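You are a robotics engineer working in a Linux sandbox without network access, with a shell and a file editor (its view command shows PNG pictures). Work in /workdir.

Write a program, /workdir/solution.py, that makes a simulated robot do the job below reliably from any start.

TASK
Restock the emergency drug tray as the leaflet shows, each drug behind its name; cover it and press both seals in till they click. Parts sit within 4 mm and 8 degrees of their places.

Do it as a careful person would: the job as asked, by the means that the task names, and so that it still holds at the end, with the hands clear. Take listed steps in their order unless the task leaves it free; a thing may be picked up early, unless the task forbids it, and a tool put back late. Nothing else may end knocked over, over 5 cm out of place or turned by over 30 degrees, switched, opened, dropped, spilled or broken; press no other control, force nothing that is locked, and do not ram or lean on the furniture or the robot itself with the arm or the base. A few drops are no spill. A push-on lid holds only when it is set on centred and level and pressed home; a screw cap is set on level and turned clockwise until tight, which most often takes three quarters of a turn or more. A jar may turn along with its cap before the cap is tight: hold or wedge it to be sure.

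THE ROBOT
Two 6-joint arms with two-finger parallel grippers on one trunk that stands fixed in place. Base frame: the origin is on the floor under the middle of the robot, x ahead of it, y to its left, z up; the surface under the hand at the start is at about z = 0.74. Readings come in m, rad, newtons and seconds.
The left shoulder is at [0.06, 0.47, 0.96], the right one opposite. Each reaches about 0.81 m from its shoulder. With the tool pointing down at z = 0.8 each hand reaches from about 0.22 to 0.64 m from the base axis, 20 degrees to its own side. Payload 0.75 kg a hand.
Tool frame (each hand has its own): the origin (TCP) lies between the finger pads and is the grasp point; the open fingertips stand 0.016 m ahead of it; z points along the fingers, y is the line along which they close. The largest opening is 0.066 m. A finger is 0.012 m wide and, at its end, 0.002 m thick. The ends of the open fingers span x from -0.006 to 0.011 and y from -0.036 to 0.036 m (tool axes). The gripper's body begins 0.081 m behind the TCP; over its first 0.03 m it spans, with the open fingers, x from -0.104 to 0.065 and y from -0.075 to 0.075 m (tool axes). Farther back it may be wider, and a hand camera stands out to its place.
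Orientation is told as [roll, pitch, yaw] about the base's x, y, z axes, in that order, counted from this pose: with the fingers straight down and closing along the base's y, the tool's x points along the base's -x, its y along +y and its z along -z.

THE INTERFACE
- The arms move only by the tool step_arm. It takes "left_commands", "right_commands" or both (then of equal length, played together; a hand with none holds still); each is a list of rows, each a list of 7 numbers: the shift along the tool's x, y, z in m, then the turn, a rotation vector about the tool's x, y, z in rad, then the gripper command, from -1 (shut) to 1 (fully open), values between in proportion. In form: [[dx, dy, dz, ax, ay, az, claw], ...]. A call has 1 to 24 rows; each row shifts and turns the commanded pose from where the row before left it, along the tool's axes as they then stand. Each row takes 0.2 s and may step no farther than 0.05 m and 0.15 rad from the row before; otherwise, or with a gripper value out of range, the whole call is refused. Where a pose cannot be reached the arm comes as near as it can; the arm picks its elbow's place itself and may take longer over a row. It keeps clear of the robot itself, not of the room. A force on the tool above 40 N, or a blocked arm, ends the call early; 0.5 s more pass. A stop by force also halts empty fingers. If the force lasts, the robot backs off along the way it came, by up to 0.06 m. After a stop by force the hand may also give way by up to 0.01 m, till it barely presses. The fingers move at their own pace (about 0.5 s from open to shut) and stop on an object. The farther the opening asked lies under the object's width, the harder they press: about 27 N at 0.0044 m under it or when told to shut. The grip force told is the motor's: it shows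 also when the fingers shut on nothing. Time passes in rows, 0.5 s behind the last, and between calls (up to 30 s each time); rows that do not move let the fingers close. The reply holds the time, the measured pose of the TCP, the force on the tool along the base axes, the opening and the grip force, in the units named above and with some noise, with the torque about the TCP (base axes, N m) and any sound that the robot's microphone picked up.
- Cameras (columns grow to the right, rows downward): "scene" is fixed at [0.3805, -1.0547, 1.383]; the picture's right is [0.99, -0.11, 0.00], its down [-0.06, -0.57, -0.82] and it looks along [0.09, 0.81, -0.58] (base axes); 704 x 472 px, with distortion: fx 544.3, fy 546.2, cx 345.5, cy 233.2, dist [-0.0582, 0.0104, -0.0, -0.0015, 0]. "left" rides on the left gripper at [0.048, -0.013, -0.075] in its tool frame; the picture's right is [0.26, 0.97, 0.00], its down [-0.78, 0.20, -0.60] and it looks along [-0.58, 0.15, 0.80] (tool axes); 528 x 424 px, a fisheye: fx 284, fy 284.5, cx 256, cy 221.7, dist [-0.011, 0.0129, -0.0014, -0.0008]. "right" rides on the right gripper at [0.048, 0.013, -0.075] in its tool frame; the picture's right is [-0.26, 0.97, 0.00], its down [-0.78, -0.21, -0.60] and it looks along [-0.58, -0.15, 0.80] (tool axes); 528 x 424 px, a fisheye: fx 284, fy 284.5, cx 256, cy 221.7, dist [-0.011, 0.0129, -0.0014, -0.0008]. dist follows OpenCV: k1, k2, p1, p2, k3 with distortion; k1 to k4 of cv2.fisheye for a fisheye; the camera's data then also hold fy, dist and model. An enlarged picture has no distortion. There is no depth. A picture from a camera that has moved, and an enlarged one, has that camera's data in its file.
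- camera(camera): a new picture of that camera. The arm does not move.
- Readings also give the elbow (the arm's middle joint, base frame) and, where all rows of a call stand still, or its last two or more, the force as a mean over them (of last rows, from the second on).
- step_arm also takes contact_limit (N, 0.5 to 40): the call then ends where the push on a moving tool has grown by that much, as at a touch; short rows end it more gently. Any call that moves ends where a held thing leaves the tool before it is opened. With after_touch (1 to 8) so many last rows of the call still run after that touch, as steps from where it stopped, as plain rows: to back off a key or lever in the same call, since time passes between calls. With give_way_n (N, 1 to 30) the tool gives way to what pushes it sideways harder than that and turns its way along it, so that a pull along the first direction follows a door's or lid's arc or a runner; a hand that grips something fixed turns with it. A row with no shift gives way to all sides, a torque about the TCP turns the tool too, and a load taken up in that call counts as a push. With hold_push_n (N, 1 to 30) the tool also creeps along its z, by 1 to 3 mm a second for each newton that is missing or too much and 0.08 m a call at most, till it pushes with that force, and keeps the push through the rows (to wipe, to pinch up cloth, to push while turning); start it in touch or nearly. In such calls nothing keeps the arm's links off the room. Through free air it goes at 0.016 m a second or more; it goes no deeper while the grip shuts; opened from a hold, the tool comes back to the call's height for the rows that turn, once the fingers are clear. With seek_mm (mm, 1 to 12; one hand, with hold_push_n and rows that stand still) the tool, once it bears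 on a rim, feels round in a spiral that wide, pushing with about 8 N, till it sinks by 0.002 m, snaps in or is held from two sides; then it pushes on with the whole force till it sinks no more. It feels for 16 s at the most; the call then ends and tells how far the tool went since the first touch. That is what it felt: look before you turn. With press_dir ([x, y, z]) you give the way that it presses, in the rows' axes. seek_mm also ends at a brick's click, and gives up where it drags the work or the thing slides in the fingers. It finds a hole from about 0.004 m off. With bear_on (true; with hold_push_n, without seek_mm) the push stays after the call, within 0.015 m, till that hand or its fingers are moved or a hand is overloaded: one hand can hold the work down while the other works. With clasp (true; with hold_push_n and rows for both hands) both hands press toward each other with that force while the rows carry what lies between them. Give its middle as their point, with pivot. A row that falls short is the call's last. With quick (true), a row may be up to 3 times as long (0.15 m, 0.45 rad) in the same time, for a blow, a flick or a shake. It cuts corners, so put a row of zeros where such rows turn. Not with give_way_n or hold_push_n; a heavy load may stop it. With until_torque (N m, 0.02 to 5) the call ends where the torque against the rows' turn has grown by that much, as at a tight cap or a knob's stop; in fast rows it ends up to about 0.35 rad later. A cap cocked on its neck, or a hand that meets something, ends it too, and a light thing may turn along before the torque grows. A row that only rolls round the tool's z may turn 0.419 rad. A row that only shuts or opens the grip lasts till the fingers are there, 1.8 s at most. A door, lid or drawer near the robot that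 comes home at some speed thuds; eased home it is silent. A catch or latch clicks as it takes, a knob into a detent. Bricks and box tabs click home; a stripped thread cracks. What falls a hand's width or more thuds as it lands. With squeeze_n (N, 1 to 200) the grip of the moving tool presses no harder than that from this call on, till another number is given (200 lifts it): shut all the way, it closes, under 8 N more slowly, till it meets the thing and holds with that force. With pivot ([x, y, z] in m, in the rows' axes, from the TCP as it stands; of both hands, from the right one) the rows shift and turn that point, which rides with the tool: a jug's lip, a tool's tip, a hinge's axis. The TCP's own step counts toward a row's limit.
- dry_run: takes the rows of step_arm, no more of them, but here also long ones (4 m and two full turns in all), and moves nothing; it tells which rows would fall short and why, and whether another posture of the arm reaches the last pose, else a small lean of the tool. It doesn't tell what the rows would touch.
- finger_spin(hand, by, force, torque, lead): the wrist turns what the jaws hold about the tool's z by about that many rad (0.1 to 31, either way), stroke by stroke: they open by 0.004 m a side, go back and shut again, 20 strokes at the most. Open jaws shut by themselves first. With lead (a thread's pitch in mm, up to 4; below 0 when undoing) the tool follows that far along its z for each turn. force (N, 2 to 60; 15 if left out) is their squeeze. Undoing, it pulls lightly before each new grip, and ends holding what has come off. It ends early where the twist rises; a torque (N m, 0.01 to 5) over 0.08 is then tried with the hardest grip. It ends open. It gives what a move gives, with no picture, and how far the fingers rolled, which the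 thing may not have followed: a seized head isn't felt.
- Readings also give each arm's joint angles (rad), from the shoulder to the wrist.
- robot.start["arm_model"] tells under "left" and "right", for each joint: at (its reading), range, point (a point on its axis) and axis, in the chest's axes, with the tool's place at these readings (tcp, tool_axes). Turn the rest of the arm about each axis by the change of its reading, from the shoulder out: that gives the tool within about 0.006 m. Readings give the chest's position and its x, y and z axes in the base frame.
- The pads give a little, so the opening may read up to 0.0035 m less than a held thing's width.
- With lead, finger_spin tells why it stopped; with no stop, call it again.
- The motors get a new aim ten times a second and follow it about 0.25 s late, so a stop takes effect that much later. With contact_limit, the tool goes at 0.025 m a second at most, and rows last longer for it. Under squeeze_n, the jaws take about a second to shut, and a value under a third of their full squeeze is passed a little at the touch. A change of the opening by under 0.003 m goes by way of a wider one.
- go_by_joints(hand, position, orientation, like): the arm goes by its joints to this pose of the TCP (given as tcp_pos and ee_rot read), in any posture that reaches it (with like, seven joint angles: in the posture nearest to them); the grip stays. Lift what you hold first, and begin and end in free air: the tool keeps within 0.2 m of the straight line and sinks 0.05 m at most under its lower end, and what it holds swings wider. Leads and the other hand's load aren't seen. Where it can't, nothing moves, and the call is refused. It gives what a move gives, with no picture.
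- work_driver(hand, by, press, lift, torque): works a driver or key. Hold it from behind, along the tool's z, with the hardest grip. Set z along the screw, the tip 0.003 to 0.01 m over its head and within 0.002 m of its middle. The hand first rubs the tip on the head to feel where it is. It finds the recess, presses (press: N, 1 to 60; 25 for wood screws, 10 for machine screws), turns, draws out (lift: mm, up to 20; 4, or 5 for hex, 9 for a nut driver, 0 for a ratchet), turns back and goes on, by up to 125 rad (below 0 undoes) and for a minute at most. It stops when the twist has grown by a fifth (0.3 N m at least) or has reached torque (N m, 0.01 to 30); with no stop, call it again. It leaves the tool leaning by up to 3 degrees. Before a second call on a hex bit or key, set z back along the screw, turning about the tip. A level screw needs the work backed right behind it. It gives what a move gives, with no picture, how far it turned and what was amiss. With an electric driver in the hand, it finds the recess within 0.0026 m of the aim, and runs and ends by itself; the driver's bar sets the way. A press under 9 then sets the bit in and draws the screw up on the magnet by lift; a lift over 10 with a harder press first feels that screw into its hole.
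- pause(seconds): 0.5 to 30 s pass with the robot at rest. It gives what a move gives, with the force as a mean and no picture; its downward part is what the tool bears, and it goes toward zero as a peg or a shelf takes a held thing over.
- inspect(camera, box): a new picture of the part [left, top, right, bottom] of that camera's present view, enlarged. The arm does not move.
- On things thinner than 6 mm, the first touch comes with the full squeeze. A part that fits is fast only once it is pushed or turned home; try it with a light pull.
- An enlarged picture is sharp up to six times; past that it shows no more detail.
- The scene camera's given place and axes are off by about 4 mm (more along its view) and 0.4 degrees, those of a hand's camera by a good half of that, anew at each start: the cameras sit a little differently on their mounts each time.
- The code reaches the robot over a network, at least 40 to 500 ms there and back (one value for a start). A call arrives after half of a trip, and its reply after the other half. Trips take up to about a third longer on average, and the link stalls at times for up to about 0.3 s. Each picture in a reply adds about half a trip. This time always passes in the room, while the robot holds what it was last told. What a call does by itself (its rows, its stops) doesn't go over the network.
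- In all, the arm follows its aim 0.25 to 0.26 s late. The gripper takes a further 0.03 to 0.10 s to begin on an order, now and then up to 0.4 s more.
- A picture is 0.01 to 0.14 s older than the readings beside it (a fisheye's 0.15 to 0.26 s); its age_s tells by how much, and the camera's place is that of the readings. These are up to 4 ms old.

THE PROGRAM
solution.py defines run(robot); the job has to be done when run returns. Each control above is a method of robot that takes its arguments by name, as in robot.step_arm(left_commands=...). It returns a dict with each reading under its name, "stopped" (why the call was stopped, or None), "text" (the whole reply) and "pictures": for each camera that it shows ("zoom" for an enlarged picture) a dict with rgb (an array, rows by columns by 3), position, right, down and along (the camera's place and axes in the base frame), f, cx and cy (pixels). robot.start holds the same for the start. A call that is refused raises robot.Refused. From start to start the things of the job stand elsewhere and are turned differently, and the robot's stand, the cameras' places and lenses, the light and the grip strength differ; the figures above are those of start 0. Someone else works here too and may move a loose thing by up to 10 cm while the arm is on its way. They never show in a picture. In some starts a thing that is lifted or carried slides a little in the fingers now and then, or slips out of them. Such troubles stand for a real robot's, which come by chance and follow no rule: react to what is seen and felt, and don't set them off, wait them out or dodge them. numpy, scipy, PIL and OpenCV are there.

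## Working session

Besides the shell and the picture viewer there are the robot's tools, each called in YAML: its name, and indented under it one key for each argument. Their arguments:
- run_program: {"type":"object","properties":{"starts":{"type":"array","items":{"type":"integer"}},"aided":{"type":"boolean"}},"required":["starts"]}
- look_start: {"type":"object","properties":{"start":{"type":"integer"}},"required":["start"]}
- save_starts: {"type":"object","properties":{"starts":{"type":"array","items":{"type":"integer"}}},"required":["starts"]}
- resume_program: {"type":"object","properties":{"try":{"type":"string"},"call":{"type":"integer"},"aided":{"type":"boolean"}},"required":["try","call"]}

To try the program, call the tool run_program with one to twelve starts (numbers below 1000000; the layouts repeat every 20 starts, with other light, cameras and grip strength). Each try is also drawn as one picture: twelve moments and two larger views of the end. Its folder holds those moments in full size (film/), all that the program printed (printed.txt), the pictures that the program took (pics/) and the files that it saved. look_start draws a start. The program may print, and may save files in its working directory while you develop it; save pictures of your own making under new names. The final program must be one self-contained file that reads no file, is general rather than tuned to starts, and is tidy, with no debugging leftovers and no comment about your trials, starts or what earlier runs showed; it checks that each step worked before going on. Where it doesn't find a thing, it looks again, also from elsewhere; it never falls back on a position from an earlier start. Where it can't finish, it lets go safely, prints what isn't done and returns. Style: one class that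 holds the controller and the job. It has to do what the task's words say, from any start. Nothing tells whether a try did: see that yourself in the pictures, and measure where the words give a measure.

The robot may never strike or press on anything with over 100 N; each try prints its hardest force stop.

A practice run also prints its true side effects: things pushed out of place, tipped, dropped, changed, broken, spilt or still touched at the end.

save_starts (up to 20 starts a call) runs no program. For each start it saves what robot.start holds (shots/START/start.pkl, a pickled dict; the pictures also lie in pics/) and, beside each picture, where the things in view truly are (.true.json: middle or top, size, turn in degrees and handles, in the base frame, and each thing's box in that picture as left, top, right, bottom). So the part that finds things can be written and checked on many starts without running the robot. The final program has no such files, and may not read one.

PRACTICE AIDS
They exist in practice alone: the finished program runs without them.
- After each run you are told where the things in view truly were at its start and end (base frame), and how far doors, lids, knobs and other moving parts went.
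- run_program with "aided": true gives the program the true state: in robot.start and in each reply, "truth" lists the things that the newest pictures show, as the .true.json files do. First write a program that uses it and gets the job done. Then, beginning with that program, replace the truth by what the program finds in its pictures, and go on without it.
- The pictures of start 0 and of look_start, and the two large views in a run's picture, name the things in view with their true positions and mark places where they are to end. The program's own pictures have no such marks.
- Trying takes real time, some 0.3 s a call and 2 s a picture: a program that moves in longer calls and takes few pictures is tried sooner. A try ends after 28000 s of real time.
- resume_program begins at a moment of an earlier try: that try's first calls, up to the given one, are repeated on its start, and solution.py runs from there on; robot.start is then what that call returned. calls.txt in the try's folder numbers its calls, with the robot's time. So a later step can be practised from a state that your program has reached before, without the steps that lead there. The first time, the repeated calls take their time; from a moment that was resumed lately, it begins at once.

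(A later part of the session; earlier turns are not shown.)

```bash
cd /workdir; cat src/10_geom.py src/20_vision.py
```

```text
from types import SimpleNamespace as Record

import cv2
import numpy as np
from scipy.optimize import least_squares
from scipy.spatial.transform import Rotation

MM = 1e-3
DEG = np.pi / 180
UP = np.array([0.0, 0.0, 1.0])
DOWNWARD = np.diag([-1.0, 1.0, -1.0])


# ---------------------------------------------------------------- frames

def frame(rotation=None, at=(0, 0, 0)):
    pose = np.eye(4)
    pose[:3, 3] = at
    if rotation is not None:
        pose[:3, :3] = rotation
    return pose


def shift(x=0.0, y=0.0, z=0.0):
    return frame(at=(x, y, z))


def inv(pose):
    return frame(pose[:3, :3].T, -pose[:3, :3].T @ pose[:3, 3])


def carry(pose, points):
    return np.asarray(points) @ pose[:3, :3].T + pose[:3, 3]


def twist(x):
    return frame(cv2.Rodrigues(np.asarray(x[3:], float))[0], x[:3])


def untwist(pose):
    return np.r_[pose[:3, 3], Rotation.from_matrix(pose[:3, :3]).as_rotvec()]


def yawed(angle, at=(0, 0, 0)):
    return twist([*at, 0, 0, angle])


def yaw_of(pose):
    return np.arctan2(pose[1, 0], pose[0, 0])


def lean_of(pose):
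    return np.arccos(np.clip(pose[2, 2], -1, 1))


def wrap(angle, period=2 * np.pi):
    return (angle + period / 2) % period - period / 2


def unit(vectors):
    return vectors / (np.linalg.norm(vectors, axis=-1, keepdims=True) + 1e-12)


def aimed(heading, tilt, at=(0, 0, 0)):
    """Tool pose whose fingers close level and point down, leaning toward the heading."""
    return yawed(heading, at) @ twist([0, 0, 0, 0, -tilt, 0]) @ frame(DOWNWARD)


# ---------------------------------------------------------------- arm model

JOINTS = [0, 1, 3, 4, 5, 6]


def make_chain(model, chest):
    axes = unit(np.array(model["axis"], float)[JOINTS])
    tool = Rotation.from_matrix(np.array(model["tool_axes"]).T).as_matrix()
    return Record(at=np.array(model["at"])[JOINTS], limits=np.array(model["range"])[JOINTS],
                  points=np.array(model["point"])[JOINTS] + chest, axes=axes,
                  tool=frame(tool, np.array(model["tcp"]) + chest))


def forward(chain, angles, jacobian=False):
    pose, axes, points = np.eye(4), [], []
    for axis, point, angle in zip(chain.axes, chain.points, angles - chain.at):
        axes.append(pose[:3, :3] @ axis)
        points.append(carry(pose, point))
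        turn = cv2.Rodrigues(axis * angle)[0]
        pose = pose @ frame(turn, point - turn @ point)
    pose = pose @ chain.tool
    if jacobian:
        return pose, np.vstack([np.cross(axes, pose[:3, 3] - np.array(points)).T, np.array(axes).T])
    return pose


def inverse(chain, goal, angles):
    """Joint angles near the given ones that reach the goal, and how far they miss it."""
    angles = np.array(angles, float)
    for _ in range(60):
        pose, jacobian = forward(chain, angles, True)
        error = np.r_[goal[:3, 3] - pose[:3, 3], cv2.Rodrigues(goal[:3, :3] @ pose[:3, :3].T)[0].ravel()]
        if np.abs(error).max() < 2e-5:
            break
        step = np.linalg.solve(jacobian.T @ jacobian + 1e-6 * np.eye(6), jacobian.T @ error)
        angles = np.clip(angles + step * min(1, 0.3 / np.abs(step).max()), *chain.limits.T)
    return angles, np.abs(error).max()


# ---------------------------------------------------------------- pictures

# Middle hue (degrees), half width of the hue band and least saturation of each colour.
HUES = dict(adrenaline=(2, 14, 0.25), amiodarone=(31, 15, 0.18), glucose=(56, 14, 0.16),
            atropine=(135, 18, 0.18), calcium=(184, 14, 0.20), lidocaine=(217, 14, 0.43),
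            naloxone=(269, 17, 0.20), magnesium=(322, 32, 0.07), seal=(116, 18, 0.25))
PRINT_HUES = dict(HUES, lidocaine=(216, 14, 0.28))
DARK, LIGHT, BLACK = (-1, 0, 0), (-2, 0, 0), (-3, 0, 0)


def white_balance(rgb):
    """Channel gains that turn the picture's many grey surfaces neutral."""
    pixels = np.asarray(rgb, np.float32).reshape(-1, 3)[::7]
    pixels = pixels[(pixels.min(1) > 70) & (pixels.max(1) < 248)]
    gain = np.ones(3, np.float32)
    for limit in (0.35, 0.15, 0.08):
        seen = pixels * gain
        grey = seen[np.ptp(seen, axis=1) < limit * seen.max(1)]
        if len(grey) > 200:
            tint = np.median(grey / grey.mean(1, keepdims=True), axis=0)
            gain = gain / tint
    return gain


def make_view(picture, gain, pose):
    rgb = np.asarray(picture["rgb"])
    image = cv2.GaussianBlur(rgb.astype(np.float32), (0, 0), 0.7) * gain
    return Record(rgb=rgb, image=image, pose=pose, model=picture.get("model"), dist=picture.get("dist"),
                  focal=np.array([picture["f"], picture.get("fy", picture["f"])]),
                  centre=np.array([picture["cx"], picture["cy"]]), size=np.array(rgb.shape[1::-1]))


def fisheye_gain(angle, k):
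    return 1 + k[0] * angle ** 2 + k[1] * angle ** 4 + k[2] * angle ** 6 + k[3] * angle ** 8


def project(view, points):
    seen = carry(inv(view.pose), points)
    if view.model == "fisheye":
        radius = np.linalg.norm(seen[..., :2], axis=-1, keepdims=True) + 1e-12
        angle = np.minimum(np.arctan2(radius, seen[..., 2:]), 1.5)
        flat = seen[..., :2] / radius * angle * fisheye_gain(angle, view.dist)
    else:
        flat = seen[..., :2] / np.maximum(seen[..., 2:], MM)
        if view.model == "radial":
            square = np.minimum((flat ** 2).sum(-1, keepdims=True), 2)
            flat = flat * (1 + view.dist[0] * square + view.dist[1] * square ** 2)
    return flat * view.focal + view.centre


def sight_line(view, pixel):
    flat = (np.asarray(pixel) - view.centre) / view.focal
    if view.model == "fisheye":
        radius = np.linalg.norm(flat) + 1e-12
        flat = flat / radius * np.tan(min(radius / fisheye_gain(radius, view.dist), 1.5))
    return view.pose[:3, :3] @ unit(np.r_[flat, 1])


def in_picture(view, pixels, margin=4):
    return ((pixels > margin) & (pixels < view.size - 1 - margin)).all(-1)


def sample(image, pixels):
    grid = np.asarray(pixels, np.float32)
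    values = cv2.remap(image, grid.reshape(len(grid), -1, 2), None, cv2.INTER_LINEAR)
    return values.reshape(grid.shape[:-1] + image.shape[2:])


def to_hsv(colours):
    flat = np.ascontiguousarray(colours, np.float32).reshape(1, -1, 3)
    return cv2.cvtColor(flat, cv2.COLOR_RGB2HSV).reshape(colours.shape)


def ramp(value, low, high):
    return np.clip((value - low) / (high - low), 0, 1)


def likeness(hsv, tone):
    """How much each colour looks like the tone, from 0 to 1."""
    hue, width, saturation = tone
    off = np.abs(wrap(hsv[..., 0] - hue, 360))
    return (ramp(off, 1.3 * width + 1e-3, 0.7 * width) * ramp(hsv[..., 1] - saturation, -0.04, 0.04)
            * ramp(hsv[..., 2], 35, 55))


def top_view(view, middle, height, span, step):
    """The picture laid onto a level plane: its colours and the place of each of them."""
    ticks = np.arange(-span, span + step / 2, step)
    places = np.stack([*np.meshgrid(middle[0] + ticks, middle[1] + ticks), np.full((len(ticks),) * 2, height)], -1)
    pixels = project(view, places)
    return sample(view.image, pixels) * in_picture(view, pixels, 1)[..., None], places


# ---------------------------------------------------------------- outlines
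# An outline is an array with a row for each edge point: place, direction along the edge,
# direction out of the shape, and the tone that the shape has.

def edge(points, along, outward, tone):
    return np.hstack([np.broadcast_to(np.asarray(part, float), (len(points), 3))
                      for part in (points, along, outward, tone)])


def arc(middle, radius, tone, first=0.0, last=2 * np.pi, step=2 * MM):
    count = max(10, int((last - first) * radius / step))
    angles = first + (last - first) * (np.arange(count) + 0.5) / count
    outward = np.c_[np.cos(angles), np.sin(angles), np.zeros(count)]
    return edge(np.asarray(middle) + radius * outward, np.cross(UP, outward), outward, tone)


def line(start, end, outward, tone, step=2 * MM):
    start, end = np.asarray(start, float), np.asarray(end, float)
    count = max(3, int(np.linalg.norm(end - start) / step))
    return edge(start + (end - start) * ((np.arange(count) + 0.5) / count)[:, None], unit(end - start), outward, tone)


def rectangle(middle, length, width, tone, step=2 * MM, corner=0.5 * MM):
    half, sides = np.array([length / 2, width / 2, 0]), []
    for outward in np.array([[1, 0, 0], [0, 1, 0], [-1, 0, 0], [0, -1, 0]]):
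        along = np.cross(UP, outward) * (half - corner)
        sides.append(line(middle + outward * half - along, middle + outward * half + along, outward, tone, step))
    return np.vstack(sides)


def placed(pose, outline):
    turn = pose[:3, :3].T
    return np.hstack([carry(pose, outline[:, :3]), outline[:, 3:6] @ turn, outline[:, 6:9] @ turn, outline[:, 9:]])


def facing(eye, radius):
    """The bearing of an eye from an upright cylinder, and half the angle of the side that it sees."""
    return np.arctan2(eye[1], eye[0]), np.arccos(min(radius / max(np.hypot(eye[0], eye[1]), 1e-6), 1))


def cylinder(eye, radius, low, high, tone):
    """The silhouette of an upright cylinder."""
    toward, half = facing(eye, radius)
    pieces = []
    for height, way in ((high, 1), (low, -1)):
        if way * (eye[2] - height) > 0:
            pieces.append(arc([0, 0, height], radius, tone, toward + half, toward + 2 * np.pi - half, 1.5 * MM))
        elif half > 0.2:
            pieces.append(arc([0, 0, height], radius, tone, toward - half, toward + half, 1.5 * MM))
        else:
            continue
        pieces[-1][:, 8] = way
    for angle in (toward - half, toward + half) if half > 0.4 else ():
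        outward = np.array([np.cos(angle), np.sin(angle), 0])
        pieces.append(line(radius * outward + low * UP, radius * outward + high * UP, outward, tone, 1.5 * MM))
    return np.vstack(pieces)


def band(eye, radius, low, high, tone):
    """The two edges of a stripe round an upright cylinder, as far as they show clearly."""
    toward, half = facing(eye, radius)
    if np.hypot(eye[0], eye[1]) - radius < 0.35 * abs(eye[2] - low):
        return np.zeros((0, 12))
    pieces = [arc([0, 0, height], radius, tone, toward - 0.75 * half, toward + 0.75 * half, MM) for height in (low, high)]
    pieces[0][:, 6:9], pieces[1][:, 6:9] = -UP, UP
    return np.vstack(pieces)


def block(eye, low, high, tone):
    """The silhouette of a box between two corners."""
    corners, pieces = np.array([low, high], float), []
    for axis in range(3):
        a, b = (axis + 1) % 3, (axis + 2) % 3
        for i, j in ((0, 0), (0, 1), (1, 0), (1, 1)):
            ends = corners + np.outer([1, -1], np.eye(3)[axis]) * MM
            ends[:, a], ends[:, b] = corners[i, a], corners[j, b]
            first, second = np.eye(3)[a] * (2 * i - 1), np.eye(3)[b] * (2 * j - 1)
            if ((eye - ends[0]) @ first > 0) != ((eye - ends[0]) @ second > 0):
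                pieces.append(line(*ends, unit(first + second), tone))
    return np.vstack(pieces)


def find_edges(view, outline, reach):
    """For each outline point, the matching edge within reach pixels across it."""
    pixels = project(view, outline[:, :3])
    along = unit(project(view, outline[:, :3] + 0.1 * MM * outline[:, 3:6]) - pixels)
    normal = along[:, ::-1] * [1, -1]
    normal *= np.sign(((project(view, outline[:, :3] + 0.1 * MM * outline[:, 6:9]) - pixels) * normal).sum(1))[:, None]
    offsets = np.arange(-reach - 3.0, reach + 4.0)
    across = pixels[:, None] + offsets[:, None] * normal[:, None]
    profile = sum(sample(view.image, across + k * along[:, None]) for k in (-1, 0, 1)) / 3
    inner, outer = (profile[:, :-6] + profile[:, 1:-5]) / 2, (profile[:, 6:] + profile[:, 5:-1]) / 2
    a, b = to_hsv(inner), to_hsv(outer)
    tone = outline[:, 9:].T[:, :, None]
    ratio = (inner.sum(2) + 10) / (outer.sum(2) + 10)
    match = np.select(
        [tone[0] == DARK[0], tone[0] == LIGHT[0], tone[0] == BLACK[0]],
        [ramp(ratio, 0.92, 0.75), ramp(ratio, 1.04, 1.2) * ramp(a[..., 1], 0.3, 0.15),
         ramp(ratio, 0.8, 0.55) * ramp(a[..., 2], 95, 70)],
        ramp(likeness(a, tone) - likeness(b, tone), 0.1, 0.6))
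    slope = np.linalg.norm(profile[:, 2:] - profile[:, :-2], axis=2)[:, 1:-1]
    before, here, after = slope[:, :-2], slope[:, 1:-1], slope[:, 2:]
    score = (here >= before) * (here > after) * match * ramp(here, 4, 25) * (1 - 0.6 * (offsets[3:-3] / reach) ** 2)
    rows, best = np.arange(len(pixels)), score.argmax(1)
    before, here, after = before[rows, best], here[rows, best], after[rows, best]
    offset = offsets[3 + best] + np.clip(0.5 * (before - after) / np.minimum(before - 2 * here + after, -1e-6), -1, 1)
    middle = reach + 3
    visible = in_picture(view, pixels)
    visible &= (profile[:, middle - 3:middle + 4].max(axis=(1, 2)) > 62) | (outline[:, 9] == BLACK[0])
    return pixels + offset[:, None] * normal, normal, visible & (score[rows, best] > 0.15), visible


def fit(view, outline_of, start, spread, reaches=(8, 4, 3), about=None, screens=()):
    """Move a shape from its start pose until its outline lies on the edges in the picture.

    outline_of gives the outline for an eye in the shape's frame. spread tells how far each of the six
    freedoms may be off (mm and degrees), along and around the axes of the frame about, which is the start
    pose if left out. screens are solids that may hide a part of the outline.
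    """
    about = start if about is None else about
    spread, moved, eye = np.asarray(spread) * np.repeat([MM, DEG], 3), np.zeros(6), view.pose[:3, 3]

    def pose_of(x):
        return about @ twist(x * spread) @ inv(about) @ start

    for reach in reaches:
        pose = pose_of(moved)
        outline = outline_of(carry(inv(pose), eye))
        points = carry(pose, outline[:, :3])
        target, normal, good, visible = find_edges(view, placed(pose, outline), reach)
        if screens:
            rays = points[:, None] + unit(eye - points)[:, None] * np.arange(4, 130, 4)[:, None] * MM
            visible &= gaps(rays, screens).min(1) > 0.5 * MM
        good &= visible
        if good.sum() < 8:
            return Record(pose=start, count=0, share=0.0, doubt=spread, strain=0.0)

        def misses(x):
            return ((project(view, carry(pose_of(x), outline[good, :3])) - target[good]) * normal[good]).sum(1)

        miss = misses(moved)
        jacobian = np.array([(misses(moved + 1e-3 * step) - miss) / 1e-3 for step in np.eye(6)]).T
        for width in np.geomspace(0.7 * reach, max(0.7, 0.2 * reach), 5):
            weight = min(1, 60 / len(miss)) / 0.4 ** 2 / (1 + (miss / width) ** 2) ** 2
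            information = jacobian.T @ (weight[:, None] * jacobian) + np.eye(6)
            moved = moved - np.linalg.solve(information, jacobian.T @ (weight * miss) + moved)
            miss = misses(moved)
    count = int((np.abs(miss) < 1.2).sum())
    return Record(pose=pose_of(moved), count=count, share=count / visible.sum(), strain=np.abs(moved).max(),
                  doubt=np.sqrt(np.diag(np.linalg.inv(information))) * spread)


def find_pattern(view, patches, height, middle, span, count=3):
    """Likely level poses of a flat pattern of coloured patches (tone, x, y, length, width)."""
    step = 4 * MM
    colours, places = top_view(view, middle, height, span, step)
    hsv = to_hsv(colours)
    maps = {tone: cv2.GaussianBlur(likeness(hsv, tone).astype(np.float32), (0, 0), 1.2) for tone, *_ in patches}
    size, found = len(places), []
    for angle in np.arange(0, 360, 4) * DEG:
        turn, total = yawed(angle)[:2, :2], np.zeros((size, size), np.float32)
        for tone, x, y, length, _ in patches:
            part = np.zeros_like(total)
            spots = np.linspace(-0.4, 0.4, 5) * length
            for spot in spots:
                dx, dy = turn @ [x + spot, y] / step
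                part += cv2.warpAffine(maps[tone], np.array([[1, 0, -dx], [0, 1, -dy]]), (size, size))
            total += np.sqrt(part / len(spots))
        row, column = np.unravel_index(total.argmax(), total.shape)
        found.append((total[row, column], angle, places[row, column]))
    poses = []
    for _, angle, place in sorted(found, key=lambda entry: -entry[0]):
        if len(poses) < count and all(abs(wrap(angle - yaw_of(pose))) > 7 * DEG for pose in poses):
            poses.append(yawed(angle, place))
    return poses


# ---------------------------------------------------------------- the tray
# Its frame lies in the middle of the foam's top, x along the names and y toward the back row.

TABLE = 0.740
FOAM = TABLE + 34 * MM
NAMES = dict(glucose=(-66, 26, 116), calcium=(34, 34, 48), magnesium=(98, 34, 48),
             naloxone=(-84, -26, 76), amiodarone=(0, -26, 76), lidocaine=(84, -26, 76),
             adrenaline=(-63, -78, 118), atropine=(63, -78, 118))
NAME_PATCHES = [(PRINT_HUES[name], x * MM, y * MM, length * MM, 12 * MM) for name, (x, y, length) in NAMES.items()]
NAME_OUTLINE = np.vstack([rectangle(np.array([x, y, 0.2 * MM]), length, width, tone, 3 * MM)
                          for tone, x, y, length, width in NAME_PATCHES])
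POCKETS = [("glucose", -98, 57), ("glucose", -34, 57), ("calcium", 34, 57), ("magnesium", 98, 57),
           ("naloxone", -105, -4), ("naloxone", -63, -4), ("amiodarone", -21, -4), ("amiodarone", 21, -4),
           ("lidocaine", 63, -4), ("lidocaine", 105, -4),
           ("adrenaline", -105, -56), ("adrenaline", -63, -56), ("adrenaline", -21, -56),
           ("atropine", 21, -56), ("atropine", 63, -56), ("atropine", 105, -56)]
POCKET_DEPTH = 20 * MM
LUG = 152 * MM


def pocket_outline(name, x, y):
    middle = np.array([x, y, 0]) * MM
    if name in ("calcium", "magnesium"):
        return rectangle(middle, 40 * MM, 28 * MM, DARK, 3 * MM)
    return arc(middle, (21.9 if name == "glucose" else 12.8) * MM, DARK, step=3 * MM)


def lug_outline(eye, end):
    """The far side of the hole in one of the tray's lugs, which shows through the cover's lug too."""
    middle = np.array([end * LUG, 0, 0])
    toward = facing(eye - middle, 0)[0]
    return arc(middle, 3.6 * MM, DARK, toward + 2, toward + 2 * np.pi - 2, MM)
```

```bash
cd /workdir; cat src/30_parts.py; sed -n 1,330p src/40_ctl.py
```

```text
# ---------------------------------------------------------------- the cover
# Its frame lies in the middle of its top, x along the handle.

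RED, PALE_RED, BOARD_BLUE = HUES["adrenaline"], (2, 20, 0.2), (208, 22, 0.2)
BOARD = TABLE + 6 * MM
COVER_HEIGHT = 83 * MM
COVER_LUG = -55 * MM
COVER_SEAT = shift(z=59 * MM)
SEAL_SEAT = COVER_SEAT[2, 3] + COVER_LUG
COVER_FLATS = np.vstack(
    [rectangle(np.array([0, y, 0]) * MM, 120 * MM, 24 * MM, LIGHT, 3 * MM) for y in (-60, 60)]
    + [line([end * 165.5 * MM, -14 * MM, COVER_LUG], [end * 165.5 * MM, 14 * MM, COVER_LUG], [end, 0, 0], PALE_RED)
       for end in (-1, 1)]
    + [line([end * 140 * MM, side * 16 * MM, COVER_LUG], [end * 164 * MM, side * 16 * MM, COVER_LUG], [0, side, 0], PALE_RED)
       for end in (-1, 1) for side in (-1, 1)])


def cover_outline(eye):
    return np.vstack([COVER_FLATS, block(eye, np.array([-40, -7, 0]) * MM, np.array([40, 7, 26]) * MM, RED)])


def spot_cover(view, middle):
    """Poses at which the picture may show the cover, going by red patches of its handle's size."""
    step, top = 2 * MM, BOARD + COVER_HEIGHT
    colours, places = top_view(view, middle, top + 20 * MM, 0.22, step)
    mask = (likeness(to_hsv(colours), RED) > 0.5).astype(np.uint8)
    for contour in cv2.findContours(mask, cv2.RETR_EXTERNAL, cv2.CHAIN_APPROX_SIMPLE)[0]:
        centre, (length, width), angle = cv2.minAreaRect(contour)
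        if 60 * MM < max(length, width) * step < 110 * MM and 8 * MM < min(length, width) * step < 45 * MM:
            yield yawed((angle + 90 * (width > length)) * DEG, [*(places[0, 0, :2] + np.array(centre) * step), top])


# ---------------------------------------------------------------- the parts
# A drug's frame lies in the middle of its foot, z up and y away from its name. A seal's lies under its head.

def make_shape(length, width, height, grip, is_round=True, stripe=None, foot=0.0, stand=BOARD):
    return Record(length=length * MM, width=width * MM, height=height * MM, grip=grip * MM, is_round=is_round,
                  stripe=stripe and np.array(stripe) * MM, foot=foot * MM, stand=stand)


VIAL = make_shape(24, 24, 52, 32, stripe=(24.4, 33.3))
CARTON = make_shape(37.6, 25.4, 66, 46, is_round=False, stripe=(38.5, 66))
SHAPES = dict(adrenaline=VIAL, amiodarone=VIAL, atropine=VIAL, lidocaine=VIAL, naloxone=VIAL,
              calcium=CARTON, magnesium=CARTON, glucose=make_shape(42, 42, 73.3, 42, stripe=(35.5, 48.5)),
              seal=make_shape(15.7, 15.7, 22, 14, foot=-20, stand=BOARD + 24 * MM))
CAP_RADIUS, CAP_HEIGHT = 10.77 * MM, 2.35 * MM
PIN_RADIUS = 2.85 * MM


def outline_for(name, bare=False):
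    """A function that gives the part's outline for an eye in its frame. A bare seal shows its pin."""
    shape, tone = SHAPES[name], HUES[name]
    half = np.array([shape.length, shape.width, 0]) / 2

    def seal(eye):
        head = cylinder(eye, half[0], 0, shape.height - 2 * MM, tone)
        if not bare:
            return head
        pin = cylinder(eye, PIN_RADIUS, shape.foot + 1.2 * MM, 0, tone)
        toward = facing(eye, 0)[0]
        before_pin = (head[:, 2] < 0.1 * MM) & (np.abs(head[:, :2] @ [-np.sin(toward), np.cos(toward)]) < PIN_RADIUS + 0.5 * MM)
        at_head = pin[:, :3] + (eye - pin[:, :3]) * (pin[:, 2:3] / np.minimum(pin[:, 2:3] - eye[2], -MM))
        return np.vstack([head[~before_pin], pin[np.hypot(at_head[:, 0], at_head[:, 1]) > half[0] + 0.7 * MM]])

    def vial(eye):
        cap = cylinder(eye, CAP_RADIUS, shape.height - CAP_HEIGHT, shape.height, tone)
        return np.vstack([cap, band(eye, half[0] - 0.05 * MM, *shape.stripe, PRINT_HUES[name])])

    def carton(eye):
        outline = block(eye, -half + shape.stripe[0] * UP, half + shape.height * UP, tone)
        on_side = (outline[:, 2] < shape.stripe[0] + 0.1 * MM) & (np.abs(outline[:, 4]) > 0.5)
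        return outline[~on_side]

    return seal if name == "seal" else vial if shape.is_round else carton


def standing_poses(name):
    shape = SHAPES[name]
    headings = [-90] if shape.is_round else range(-180, 0, 12)
    return [yawed(heading * DEG, (shape.stand - 2 * MM) * UP) for heading in headings]


def spot(view, name, stances):
    """Poses at which the picture may show this part, given the ways in which it may rest."""
    like = likeness(to_hsv(view.image), HUES[name]).astype(np.float32)
    _, _, stats, middles = cv2.connectedComponentsWithStats((like > 0.5).astype(np.uint8))
    ticks = np.arange(-18, 19, 2) * MM
    steps = np.array([[x, y, 0] for x in ticks for y in ticks])
    eye, outline_of, found = view.pose[:3, 3], outline_for(name), []
    for area, middle in zip(stats[1:, cv2.CC_STAT_AREA], middles[1:]):
        way, best = sight_line(view, middle), (0.3, None)
        for stance in stances if way[2] < -0.3 else ():
            mark = carry(stance, (SHAPES[name].height - 6 * MM) * UP)
            distance = (mark[2] - eye[2]) / way[2]
            if not 40 < area * (distance / view.focal[0] / MM) ** 2 < 4000:
                break
            pose = frame(at=eye + distance * way - mark) @ stance
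            outline = placed(pose, outline_of(carry(inv(pose), eye)))[::2]
            inside, outside = (sample(like, project(view, steps[:, None] + outline[:, :3] + gap * outline[:, 6:9]))
                               for gap in (-1.5 * MM, 1.5 * MM))
            scores = (inside * (1 - outside)).mean(1)
            if scores.max() > best[0]:
                best = scores.max(), frame(at=steps[scores.argmax()]) @ pose
        if best[1] is not None:
            found.append(best)
    return [pose for _, pose in sorted(found, key=lambda entry: -entry[0])]


# ---------------------------------------------------------------- the gripper

TIP = 16.2 * MM
PAD = np.array([3.5, 0, 13]) * MM


def finger_edges(opening, side, back):
    """A finger's far inner and near outer edges, this far behind its tip."""
    return (np.array([-1.12 * MM - 0.347 * back, side * (opening / 2 + 0.1 * MM + 0.093 * back), TIP - back]),
            np.array([8.68 * MM + 0.207 * back, side * (opening / 2 + 2.28 * MM + 0.41 * back), TIP - back]))


def finger_outline(opening):
    pieces = []
    for side in (-1, 1):
        far, near = zip(*(finger_edges(opening, side, back * MM) for back in (0, 2, 40, 60)))
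        pieces += [line(far[1], far[3], [-1, -side, 0], BLACK, 3 * MM), line(near[1], near[2], [1, side, 0], BLACK),
                   line(far[0] + [MM, 0, 0], far[0] + [9 * MM, 0, 0], [0, -side, 1], BLACK, MM)]
    return np.vstack(pieces)


def gripper_points(opening):
    """Points on the outside of the fingers, the camera and the gripper's body."""
    points = []
    for side in (-1, 1):
        for back in np.arange(0, 75, 5) * MM:
            far, near = finger_edges(opening, side, back)
            near[0] += 7 * MM * (back > 57 * MM)
            points += [[x, y, near[2]] for x in np.linspace(far[0], near[0], 4) for y in (far[1], near[1])]
    camera = [[x, y, -75 + 0.77 * (x - 48)] for x in (32, 48, 64) for y in range(-36, 37, 12)]
    body = [[x, y, -81] for x in np.linspace(-104, 65, 10) for y in np.linspace(-75, 75, 9)]
    return np.vstack([points, np.array(camera + body) * MM])


# ---------------------------------------------------------------- solids

def solid(pose, length, width, low, high, is_round=False):
    radius = length / 2 * is_round
    return Record(back=inv(pose), half=np.array([length, width]) / 2 - radius, radius=radius, low=low, high=high)


def part_solids(part):
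    shape = SHAPES[part.name]
    return [solid(part.pose, shape.length, shape.width, min(shape.foot, 0), shape.height, shape.is_round)]


def tray_solids(pose):
    return [solid(pose, 260 * MM, 180 * MM, -34 * MM, 0), solid(pose, 332 * MM, 32 * MM, -34 * MM, 0),
            solid(pose, 276 * MM, 196 * MM, -34 * MM, -24 * MM)]


def cover_solids(pose):
    return [solid(pose, 268 * MM, 188 * MM, -COVER_HEIGHT, 0), solid(pose, 80 * MM, 14 * MM, 0, 26 * MM),
            solid(pose, 332 * MM, 32 * MM, -COVER_HEIGHT, COVER_LUG)]


def cover_screens(pose):
    """The parts of the cover that cannot be seen through."""
    labels = [solid(pose @ shift(y=side * 60 * MM), 120 * MM, 24 * MM, -2 * MM, 2 * MM) for side in (-1, 1)]
    return labels + [solid(pose, 80 * MM, 14 * MM, 0, 26 * MM)]


def gaps(points, solids):
    """The distance from each point to the nearest of the solids; below zero inside."""
    least = np.full(points.shape[:-1], np.inf)
    for body in solids:
        local = carry(body.back, points)
        x, y = np.abs(local[..., 0]) - body.half[0], np.abs(local[..., 1]) - body.half[1]
        beside = np.hypot(np.maximum(x, 0), np.maximum(y, 0)) + np.minimum(np.maximum(x, y), 0) - body.radius
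        beyond = np.maximum(local[..., 2] - body.high, body.low - local[..., 2])
        outside = np.hypot(np.maximum(beside, 0), np.maximum(beyond, 0))
        least = np.minimum(least, outside + np.minimum(np.maximum(beside, beyond), 0))
    return least


# ---------------------------------------------------------------- the robot and its job

CAMERA_AT = np.array([48, 0, -75]) * MM
OPEN = 66 * MM
WRIST = np.array([0, 0, -200]) * MM
REACH = 0.595
STIFFNESS = np.array([80, 80, 80, 20, 20, 20])
PARKED = dict(left=aimed(-0.5, 0.1, [0.30, 0.27, 1.02]), right=aimed(0.0, 0.1, [0.36, -0.50, 1.02]))
# How far a hand's model may be off: joint zeros, the arm's footing and the tool's seat.
MODEL_SPREAD = np.r_[np.array([2, 1, 1, 6, 1.5, 6]) * DEG, [4 * MM] * 3, np.array([0.5, 0.7, 0.3]) * DEG,
                     [1 * MM] * 3, [0.3 * DEG] * 3]
WORK_MIDDLE = np.array([0.45, -0.15, 0.8])
LOOSELY = [50, 50, 50, 9, 9, 17]
# Where to look for loose parts: hand, middle of the view, heading and tilt.
STATIONS = [("left", (0.39, 0.055), -0.8, 0.15), ("left", (0.53, 0.055), -0.5, 0.3), ("left", (0.36, -0.08), -1.1, 0.3),
            ("left", (0.42, 0.21), -0.3, 0.15), ("left", (0.60, 0.18), -0.6, 0.45), ("right", (0.52, -0.09), 0.8, 0.3),
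            ("right", (0.36, -0.16), 0.6, 0.1), ("right", (0.48, -0.27), 0.1, 0.15), ("right", (0.36, -0.34), -0.2, 0.1),
            ("right", (0.62, -0.12), 0.5, 0.5), ("right", (0.40, 0.05), 1.0, 0.35), ("right", (0.52, -0.42), 0.0, 0.2)]


def raised(pose, height):
    return shift(z=height) @ pose


def heading_of(tool):
    return np.arctan2(-tool[0, 1], tool[1, 1])


def around(middle, size):
    return np.asarray(middle) + size * np.array([[x, y, 0] for x in (-1, 0, 1) for y in (-1, 0, 1)])


class Restocker:
    def __init__(self, robot):
        self.robot = robot
        self.state = robot.start
        self.hands = {}
        for side in ("left", "right"):
            chain = make_chain(robot.start["arm_model"][side], np.array(robot.start["chest position"]))
            picture, read = robot.start["pictures"][side], self.read_pose(side)
            mount = inv(read) @ self.given_pose(picture)
            self.hands[side] = Record(
                side=side, chain=chain, angles=chain.at.copy(), command=read, opening=OPEN, parked=False,
                model=np.zeros(18), given_mount=mount, mount=mount, gain=white_balance(picture["rgb"]), lens=picture,
                lag=np.array([[-4, -19, -7, -4, -6, -6], [4, 7, 9, 4, 3, 6]]) * MM, lead=np.zeros(6),
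                load=None, hold=None)
        self.left, self.right = self.hands["left"], self.hands["right"]
        self.tray = self.cover = None
        self.loose, self.stocked, self.covered, self.sealed = [], {}, False, set()
        self.relay = None
        self.ceiling = TABLE + 102 * MM
        self.take(robot.start)

    # ------------------------------------------------------------ readings and the hand's model

    def read_pose(self, side):
        turn = Rotation.from_euler("xyz", self.state[side + "_ee_rot"]).as_matrix()
        return frame(turn @ DOWNWARD, self.state[side + "_tcp_pos"])

    @staticmethod
    def given_pose(picture):
        axes = np.array([picture["right"], picture["down"], picture["along"]]).T
        return frame(Rotation.from_matrix(axes).as_matrix(), picture["position"])

    def take(self, reply):
        self.state = reply
        for hand in self.hands.values():
            rough = np.array(reply[hand.side + "_joint angles"])[JOINTS]
            hand.angles = inverse(hand.chain, self.read_pose(hand.side), rough)[0]
        return reply

    def gap(self, hand):
        return self.state[hand.side + "_opening"]

    @staticmethod
    def footing(model):
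        return frame(at=WORK_MIDDLE) @ twist(model[6:12]) @ frame(at=-WORK_MIDDLE)

    def tool(self, hand, angles=None, model=None):
        """Where the fingers truly are."""
        angles, model = hand.angles if angles is None else angles, hand.model if model is None else model
        return self.footing(model) @ forward(hand.chain, angles + model[:6]) @ twist(model[12:])

    @staticmethod
    def azimuth(hand, place):
        way = place - hand.chain.points[1]
        return np.arctan2(way[1], way[0])

    def angles_for(self, hand, goal):
        """The joint readings at which the fingers truly are at the goal."""
        model, bearing = hand.model, self.azimuth(hand, carry(goal, WRIST))
        wanted = inv(self.footing(model)) @ goal @ inv(twist(model[12:]))
        sign = np.sign(hand.chain.axes[0][2])
        angles, miss = inverse(hand.chain, wanted, [sign * bearing, 0.3, 1.4, 0, 1.2, sign * wrap(bearing - heading_of(goal))])
        if miss > 10 * MM:
            raise RuntimeError(f"the {hand.side} hand cannot reach {goal[:3, 3].round(2)}")
        return angles - model[:6]

    # ------------------------------------------------------------ moving
    # Friction holds each joint short of its command. hand.lag tells by how much, when the joint turns
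    # backward and forward, and every command leads its goal by that much.

    @staticmethod
    def still(hand, count=1):
        return [[0.0] * 6 + [float(np.clip(2 * hand.opening / OPEN - 1, -1, 1))]] * count

    def rows_to(self, hand, goal, stride=35 * MM):
        way = untwist(inv(hand.command) @ goal)
        count = int(max(1, np.ceil(np.linalg.norm(way[:3]) / stride), np.ceil(np.linalg.norm(way[3:]) / 0.13)))
        hand.command = goal
        return [[*(twist(way * k / count)[:3, :3].T @ way[:3] / count).tolist(), *(way[3:] / count).tolist(),
                 self.still(hand)[0][6]] for k in range(count)]

    def leads(self, hand, angles, sense):
        """The lead of each joint for its sense of turning; raising the arm takes more when it is stretched."""
        stretch = np.linalg.norm((carry(forward(hand.chain, angles), 0.6 * WRIST) - hand.chain.points[1])[:2])
        backward = hand.lag[0] * [1, (stretch / 0.49) ** 2, 1, 1, 1, 1]
        return np.where(sense > 0, hand.lag[1], np.where(sense < 0, backward, hand.lead))

    def anchor(self, hand):
        hand.command = forward(hand.chain, hand.angles + hand.lead)

    def play(self, hand, rows):
        for first in range(0, len(rows), 24):
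            reply = self.take(self.robot.step_arm(**{hand.side + "_commands": rows[first:first + 24]}))
            if reply["stopped"]:
                hand.lead = hand.lag.mean(0)
            if reply["stopped"] or "out of reach" in reply["text"]:
                self.anchor(hand)
                break
        if hand.load and self.gap(hand) < 8 * MM:
            name, hand.load = hand.load.name, None
            raise RuntimeError(f"the {name} slipped out of the fingers")
        if reply["stopped"]:
            raise RuntimeError(f"the {hand.side} hand was stopped: {reply['stopped']}")
        return reply

    def go(self, hand, *goals, stride=35 * MM, wait=0):
        rows, angles, hand.parked = [], hand.angles, False
        for goal in goals:
            before, angles = angles, self.angles_for(hand, goal)
            turned = angles - before
            hand.lead = self.leads(hand, angles, np.sign(turned) * (np.abs(turned) > 0.002))
            command = forward(hand.chain, angles + hand.lead)
            if stride < 10 * MM:
                rows += self.rows_to(hand, forward(hand.chain, before + hand.lead))
            if abs(turned[5]) > 2:
                halfway = forward(hand.chain, before + turned / 2)[:3, :3]
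                rows += self.rows_to(hand, frame(halfway, (hand.command[:3, 3] + command[:3, 3]) / 2), stride)
            rows += self.rows_to(hand, command, stride)
        self.play(hand, rows + self.still(hand, wait))
        for joint in np.flatnonzero(np.abs(turned) > 0.03):
            hand.lag[int(turned[joint] > 0), joint] += 0.2 * np.clip(angles[joint] - hand.angles[joint], -0.01, 0.01)

    def glide(self, hand, goal, stride=6 * MM):
        """Go on the same way, with the same lead."""
        command = forward(hand.chain, self.angles_for(hand, goal) + hand.lead)
        return self.play(hand, self.rows_to(hand, command, stride))

    def bear_down(self, hand, force):
        """Push straight down from where the fingers are."""
        torques = forward(hand.chain, hand.angles + hand.model[:6], True)[1][:3].T @ (-force * UP)
        command = forward(hand.chain, hand.angles + hand.lead + torques / STIFFNESS)
        return self.play(hand, self.rows_to(hand, command, 10 * MM) + self.still(hand))

    def home_in(self, hand, goal, point, tolerance, tries):
        """Bring a point of the tool onto its place from above, with every joint ready to go on straight down.

        The same slow approach is repeated, each time corrected by a part of what the one before missed.
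        """
        angles = self.angles_for(hand, goal)
        onward = self.angles_for(hand, raised(goal, -10 * MM)) - angles
        sense = np.where(onward > 0, 1, -1)
        run_up = sense * np.maximum(np.abs(onward), 0.012)
        hand.lead = self.leads(hand, angles, sense)
        slack = sense * np.clip(sense * (hand.lead - self.leads(hand, angles, -sense)), 0.006, 0.03)
        for attempt in range(tries):
            end = angles + hand.lead
            rows = self.rows_to(hand, forward(hand.chain, end - run_up - slack)) + self.still(hand)
            for share in (1, 2 / 3, 1 / 3, 0):
                rows += self.rows_to(hand, forward(hand.chain, end - share * run_up))
            self.play(hand, rows)
            miss = carry(goal, point) - carry(self.tool(hand), point)
            if attempt and np.linalg.norm(miss) > 9 * MM:
                raise RuntimeError(f"something is in the {hand.side} hand's way")
            if not attempt:
                hand.lag[(sense > 0) * 1, range(6)] += 0.3 * np.clip(angles - hand.angles, -0.01, 0.01)
            if np.linalg.norm(miss * [1, 1, 0.3]) < tolerance * (1 + 0.15 * attempt) or attempt == tries - 1:
                return
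            hand.lead = hand.lead + (0.5 if attempt else 0.8) * (angles - hand.angles)

    def grip(self, hand, opening):
        hand.opening = opening
        self.play(hand, self.still(hand))

    def aloft(self, hand, tool):
        """The pose above this one at which the fingers and their load clear everything on the table."""
        lowest = carry(tool, [0, 0, TIP])[2]
        if hand.load:
            lowest = min(lowest, carry(tool @ hand.hold, hand.load.foot * UP)[2] - hand.load.margin)
        return raised(tool, max(0.0, self.ceiling - lowest))

    def rise(self, hand, wait=0):
        tool = self.tool(hand)
        above = self.aloft(hand, tool)
        if above[2, 3] > tool[2, 3] + 5 * MM:
            self.go(hand, above, stride=20 * MM, wait=wait)

    def travel(self, hand, goal):
        """Go to the pose by way of the free air above, and come to rest there."""
        other = self.left if hand is self.right else self.right
        self.park(other)
        self.rise(hand)
        goal = self.aloft(hand, goal)
        for _ in range(3):
            self.go(hand, goal, wait=2)
            if np.abs(untwist(inv(goal) @ self.tool(hand)) * [1, 1, 1, 0.3, 0.3, 0.3]).max() < 15 * MM:
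                return
            self.anchor(hand)
        raise RuntimeError(f"the {hand.side} hand does not get to {goal[:3, 3].round(2)}")

    def park(self, hand):
        if not hand.parked:
            self.rise(hand)
            self.go(hand, PARKED[hand.side])
            hand.parked = True

    # ------------------------------------------------------------ looking

    def view_of(self, hand, picture):
        angles = inverse(hand.chain, self.given_pose(picture) @ inv(hand.given_mount), hand.angles)[0]
        view = make_view(picture, hand.gain, self.tool(hand, angles) @ hand.mount)
        view.angles, view.hand, view.tool = angles, hand, self.tool(hand, angles)
        return view

    def look(self, hand, points=None):
        """A picture of the hand's camera, enlarged to the part that holds the points."""
        if points is None:
            return self.view_of(hand, self.robot.camera(camera=hand.side)["pictures"][hand.side])
        lens = make_view(hand.lens, 1, self.tool(hand) @ hand.mount)
        pixels = np.clip(project(lens, points), [70, 0], lens.size - [70, 60])
        low, high = pixels.min(0) - 12, pixels.max(0) + 12
        half = min(max(45, (high - low).max() / 2), lens.size.min() / 2)
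        middle = np.clip((low + high) / 2, half, lens.size - half)
        box = [int(round(value)) for value in (*(middle - half), *(middle + half))]
        return self.view_of(hand, self.robot.inspect(camera=hand.side, box=box)["pictures"]["zoom"])

    def view_from(self, hand, target, heading, tilt, distance=0.26):
        """Move the camera to where it sees the target clear of the fingers."""
        pose = aimed(heading, tilt)
        sight = CAMERA_AT + distance * np.array([-0.24, 0, 0.97])
        self.travel(hand, frame(at=target - carry(pose, sight)) @ pose)

    # ------------------------------------------------------------ learning where the hands truly are

    def seat_camera(self, hand):
        """Find how the camera sits on the gripper, from the fingers that it sees."""
        picture, outline = hand.lens, finger_outline(self.gap(hand))
        for tilt in (0.4, -0.2, None):
            found = fit(make_view(picture, hand.gain, hand.given_mount), lambda eye: outline, np.eye(4),
                        [2.5] * 3 + [0.25] * 3, (25, 16, 10, 6, 4, 3), about=frame(at=CAMERA_AT))
            if found.share > 0.7:
                hand.mount = inv(found.pose) @ hand.given_mount
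                return
            if tilt is not None:
                self.go(hand, PARKED[hand.side] @ twist([0, 0, 0, 0, tilt, 0]), wait=2)
                picture = self.robot.camera(camera=hand.side)["pictures"][hand.side]

    def solve_models(self, sights):
        """Fit both hands' models, and the tray's place, to what the cameras saw of the tray."""
        hands = list(self.hands.values())
        noise = np.array([0.3 * MM] * 3 + [0.1 * DEG] * 3)

        def unpack(x):
            models = {hand.side: x[18 * k:18 * k + 18] * MODEL_SPREAD for k, hand in enumerate(hands)}
            return models, yawed(x[38], [x[36], x[37], FOAM])

        def misses(x):
            models, tray = unpack(x)
            return [untwist(inv(self.tool(sight.hand, sight.angles, models[sight.hand.side]) @ sight.hand.mount)
                            @ tray @ inv(sight.tray)) / noise for sight in sights]

        start = np.r_[(*(hand.model / MODEL_SPREAD for hand in hands), self.tray[:2, 3], yaw_of(self.tray))]
        best = least_squares(lambda x: np.concatenate([*misses(x), x[:36]]), start, x_scale="jac", max_nfev=15).x
        models, self.tray = unpack(best)
        for hand in hands:
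            hand.model = models[hand.side]
        return np.abs(misses(best)).max()

    def calibrate(self):
        """Look at the tray from several sides with each hand; its print serves as the gauge."""
        sights = []

        def add(view):
            tray = self.seek_tray(view)
            if tray is not None:
                sights.append(Record(hand=view.hand, angles=view.angles, tray=inv(view.pose) @ tray))
                return self.solve_models(sights)
            return 0.0

        for hand in self.hands.values():
            self.seat_camera(hand)
        add(self.view_of(self.right, self.right.lens))
        if self.tray is None:
            self.find_tray()
        for _ in range(3):
            worst = 0.0
            for heading, tilt in ((-0.9, 0.05), (-0.4, 0.5), (0.3, 0.55), (0.8, 0.15)):
                middle = self.tray[:3, 3]
                self.view_from(self.right, middle, self.azimuth(self.right, middle) + heading, tilt, 0.25)
                worst = max(worst, add(self.look(self.right, around(middle, 0.13))))
            for place, heading, tilt in (([0.45, 0.0, 0.95], -1.6, 0.55), ([0.36, -0.02, 0.97], -1.1, 0.45),
                                         ([0.30, -0.08, 0.93], -0.6, 0.5), ([0.42, -0.08, 0.87], -1.2, 0.8)):
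                self.travel(self.left, aimed(heading, tilt, place))
                worst = max(worst, add(self.look(self.left, around(self.tray[:3, 3], 0.14))))
            if worst < 8 and all(sum(sight.hand is hand for sight in sights) >= 3 for hand in self.hands.values()):
                return
            sights.clear()
        raise RuntimeError("the views of the tray do not agree")

    # ------------------------------------------------------------ finding things

    def stocked_parts(self):
        return [Record(name=name, pose=self.tray @ pose) for (name, _, _), pose in self.stocked.items()]

    def load_solids(self, hand):
        if hand.load and hand.load.name in SHAPES:
            return part_solids(Record(name=hand.load.name, pose=self.tool(hand) @ hand.hold))
```

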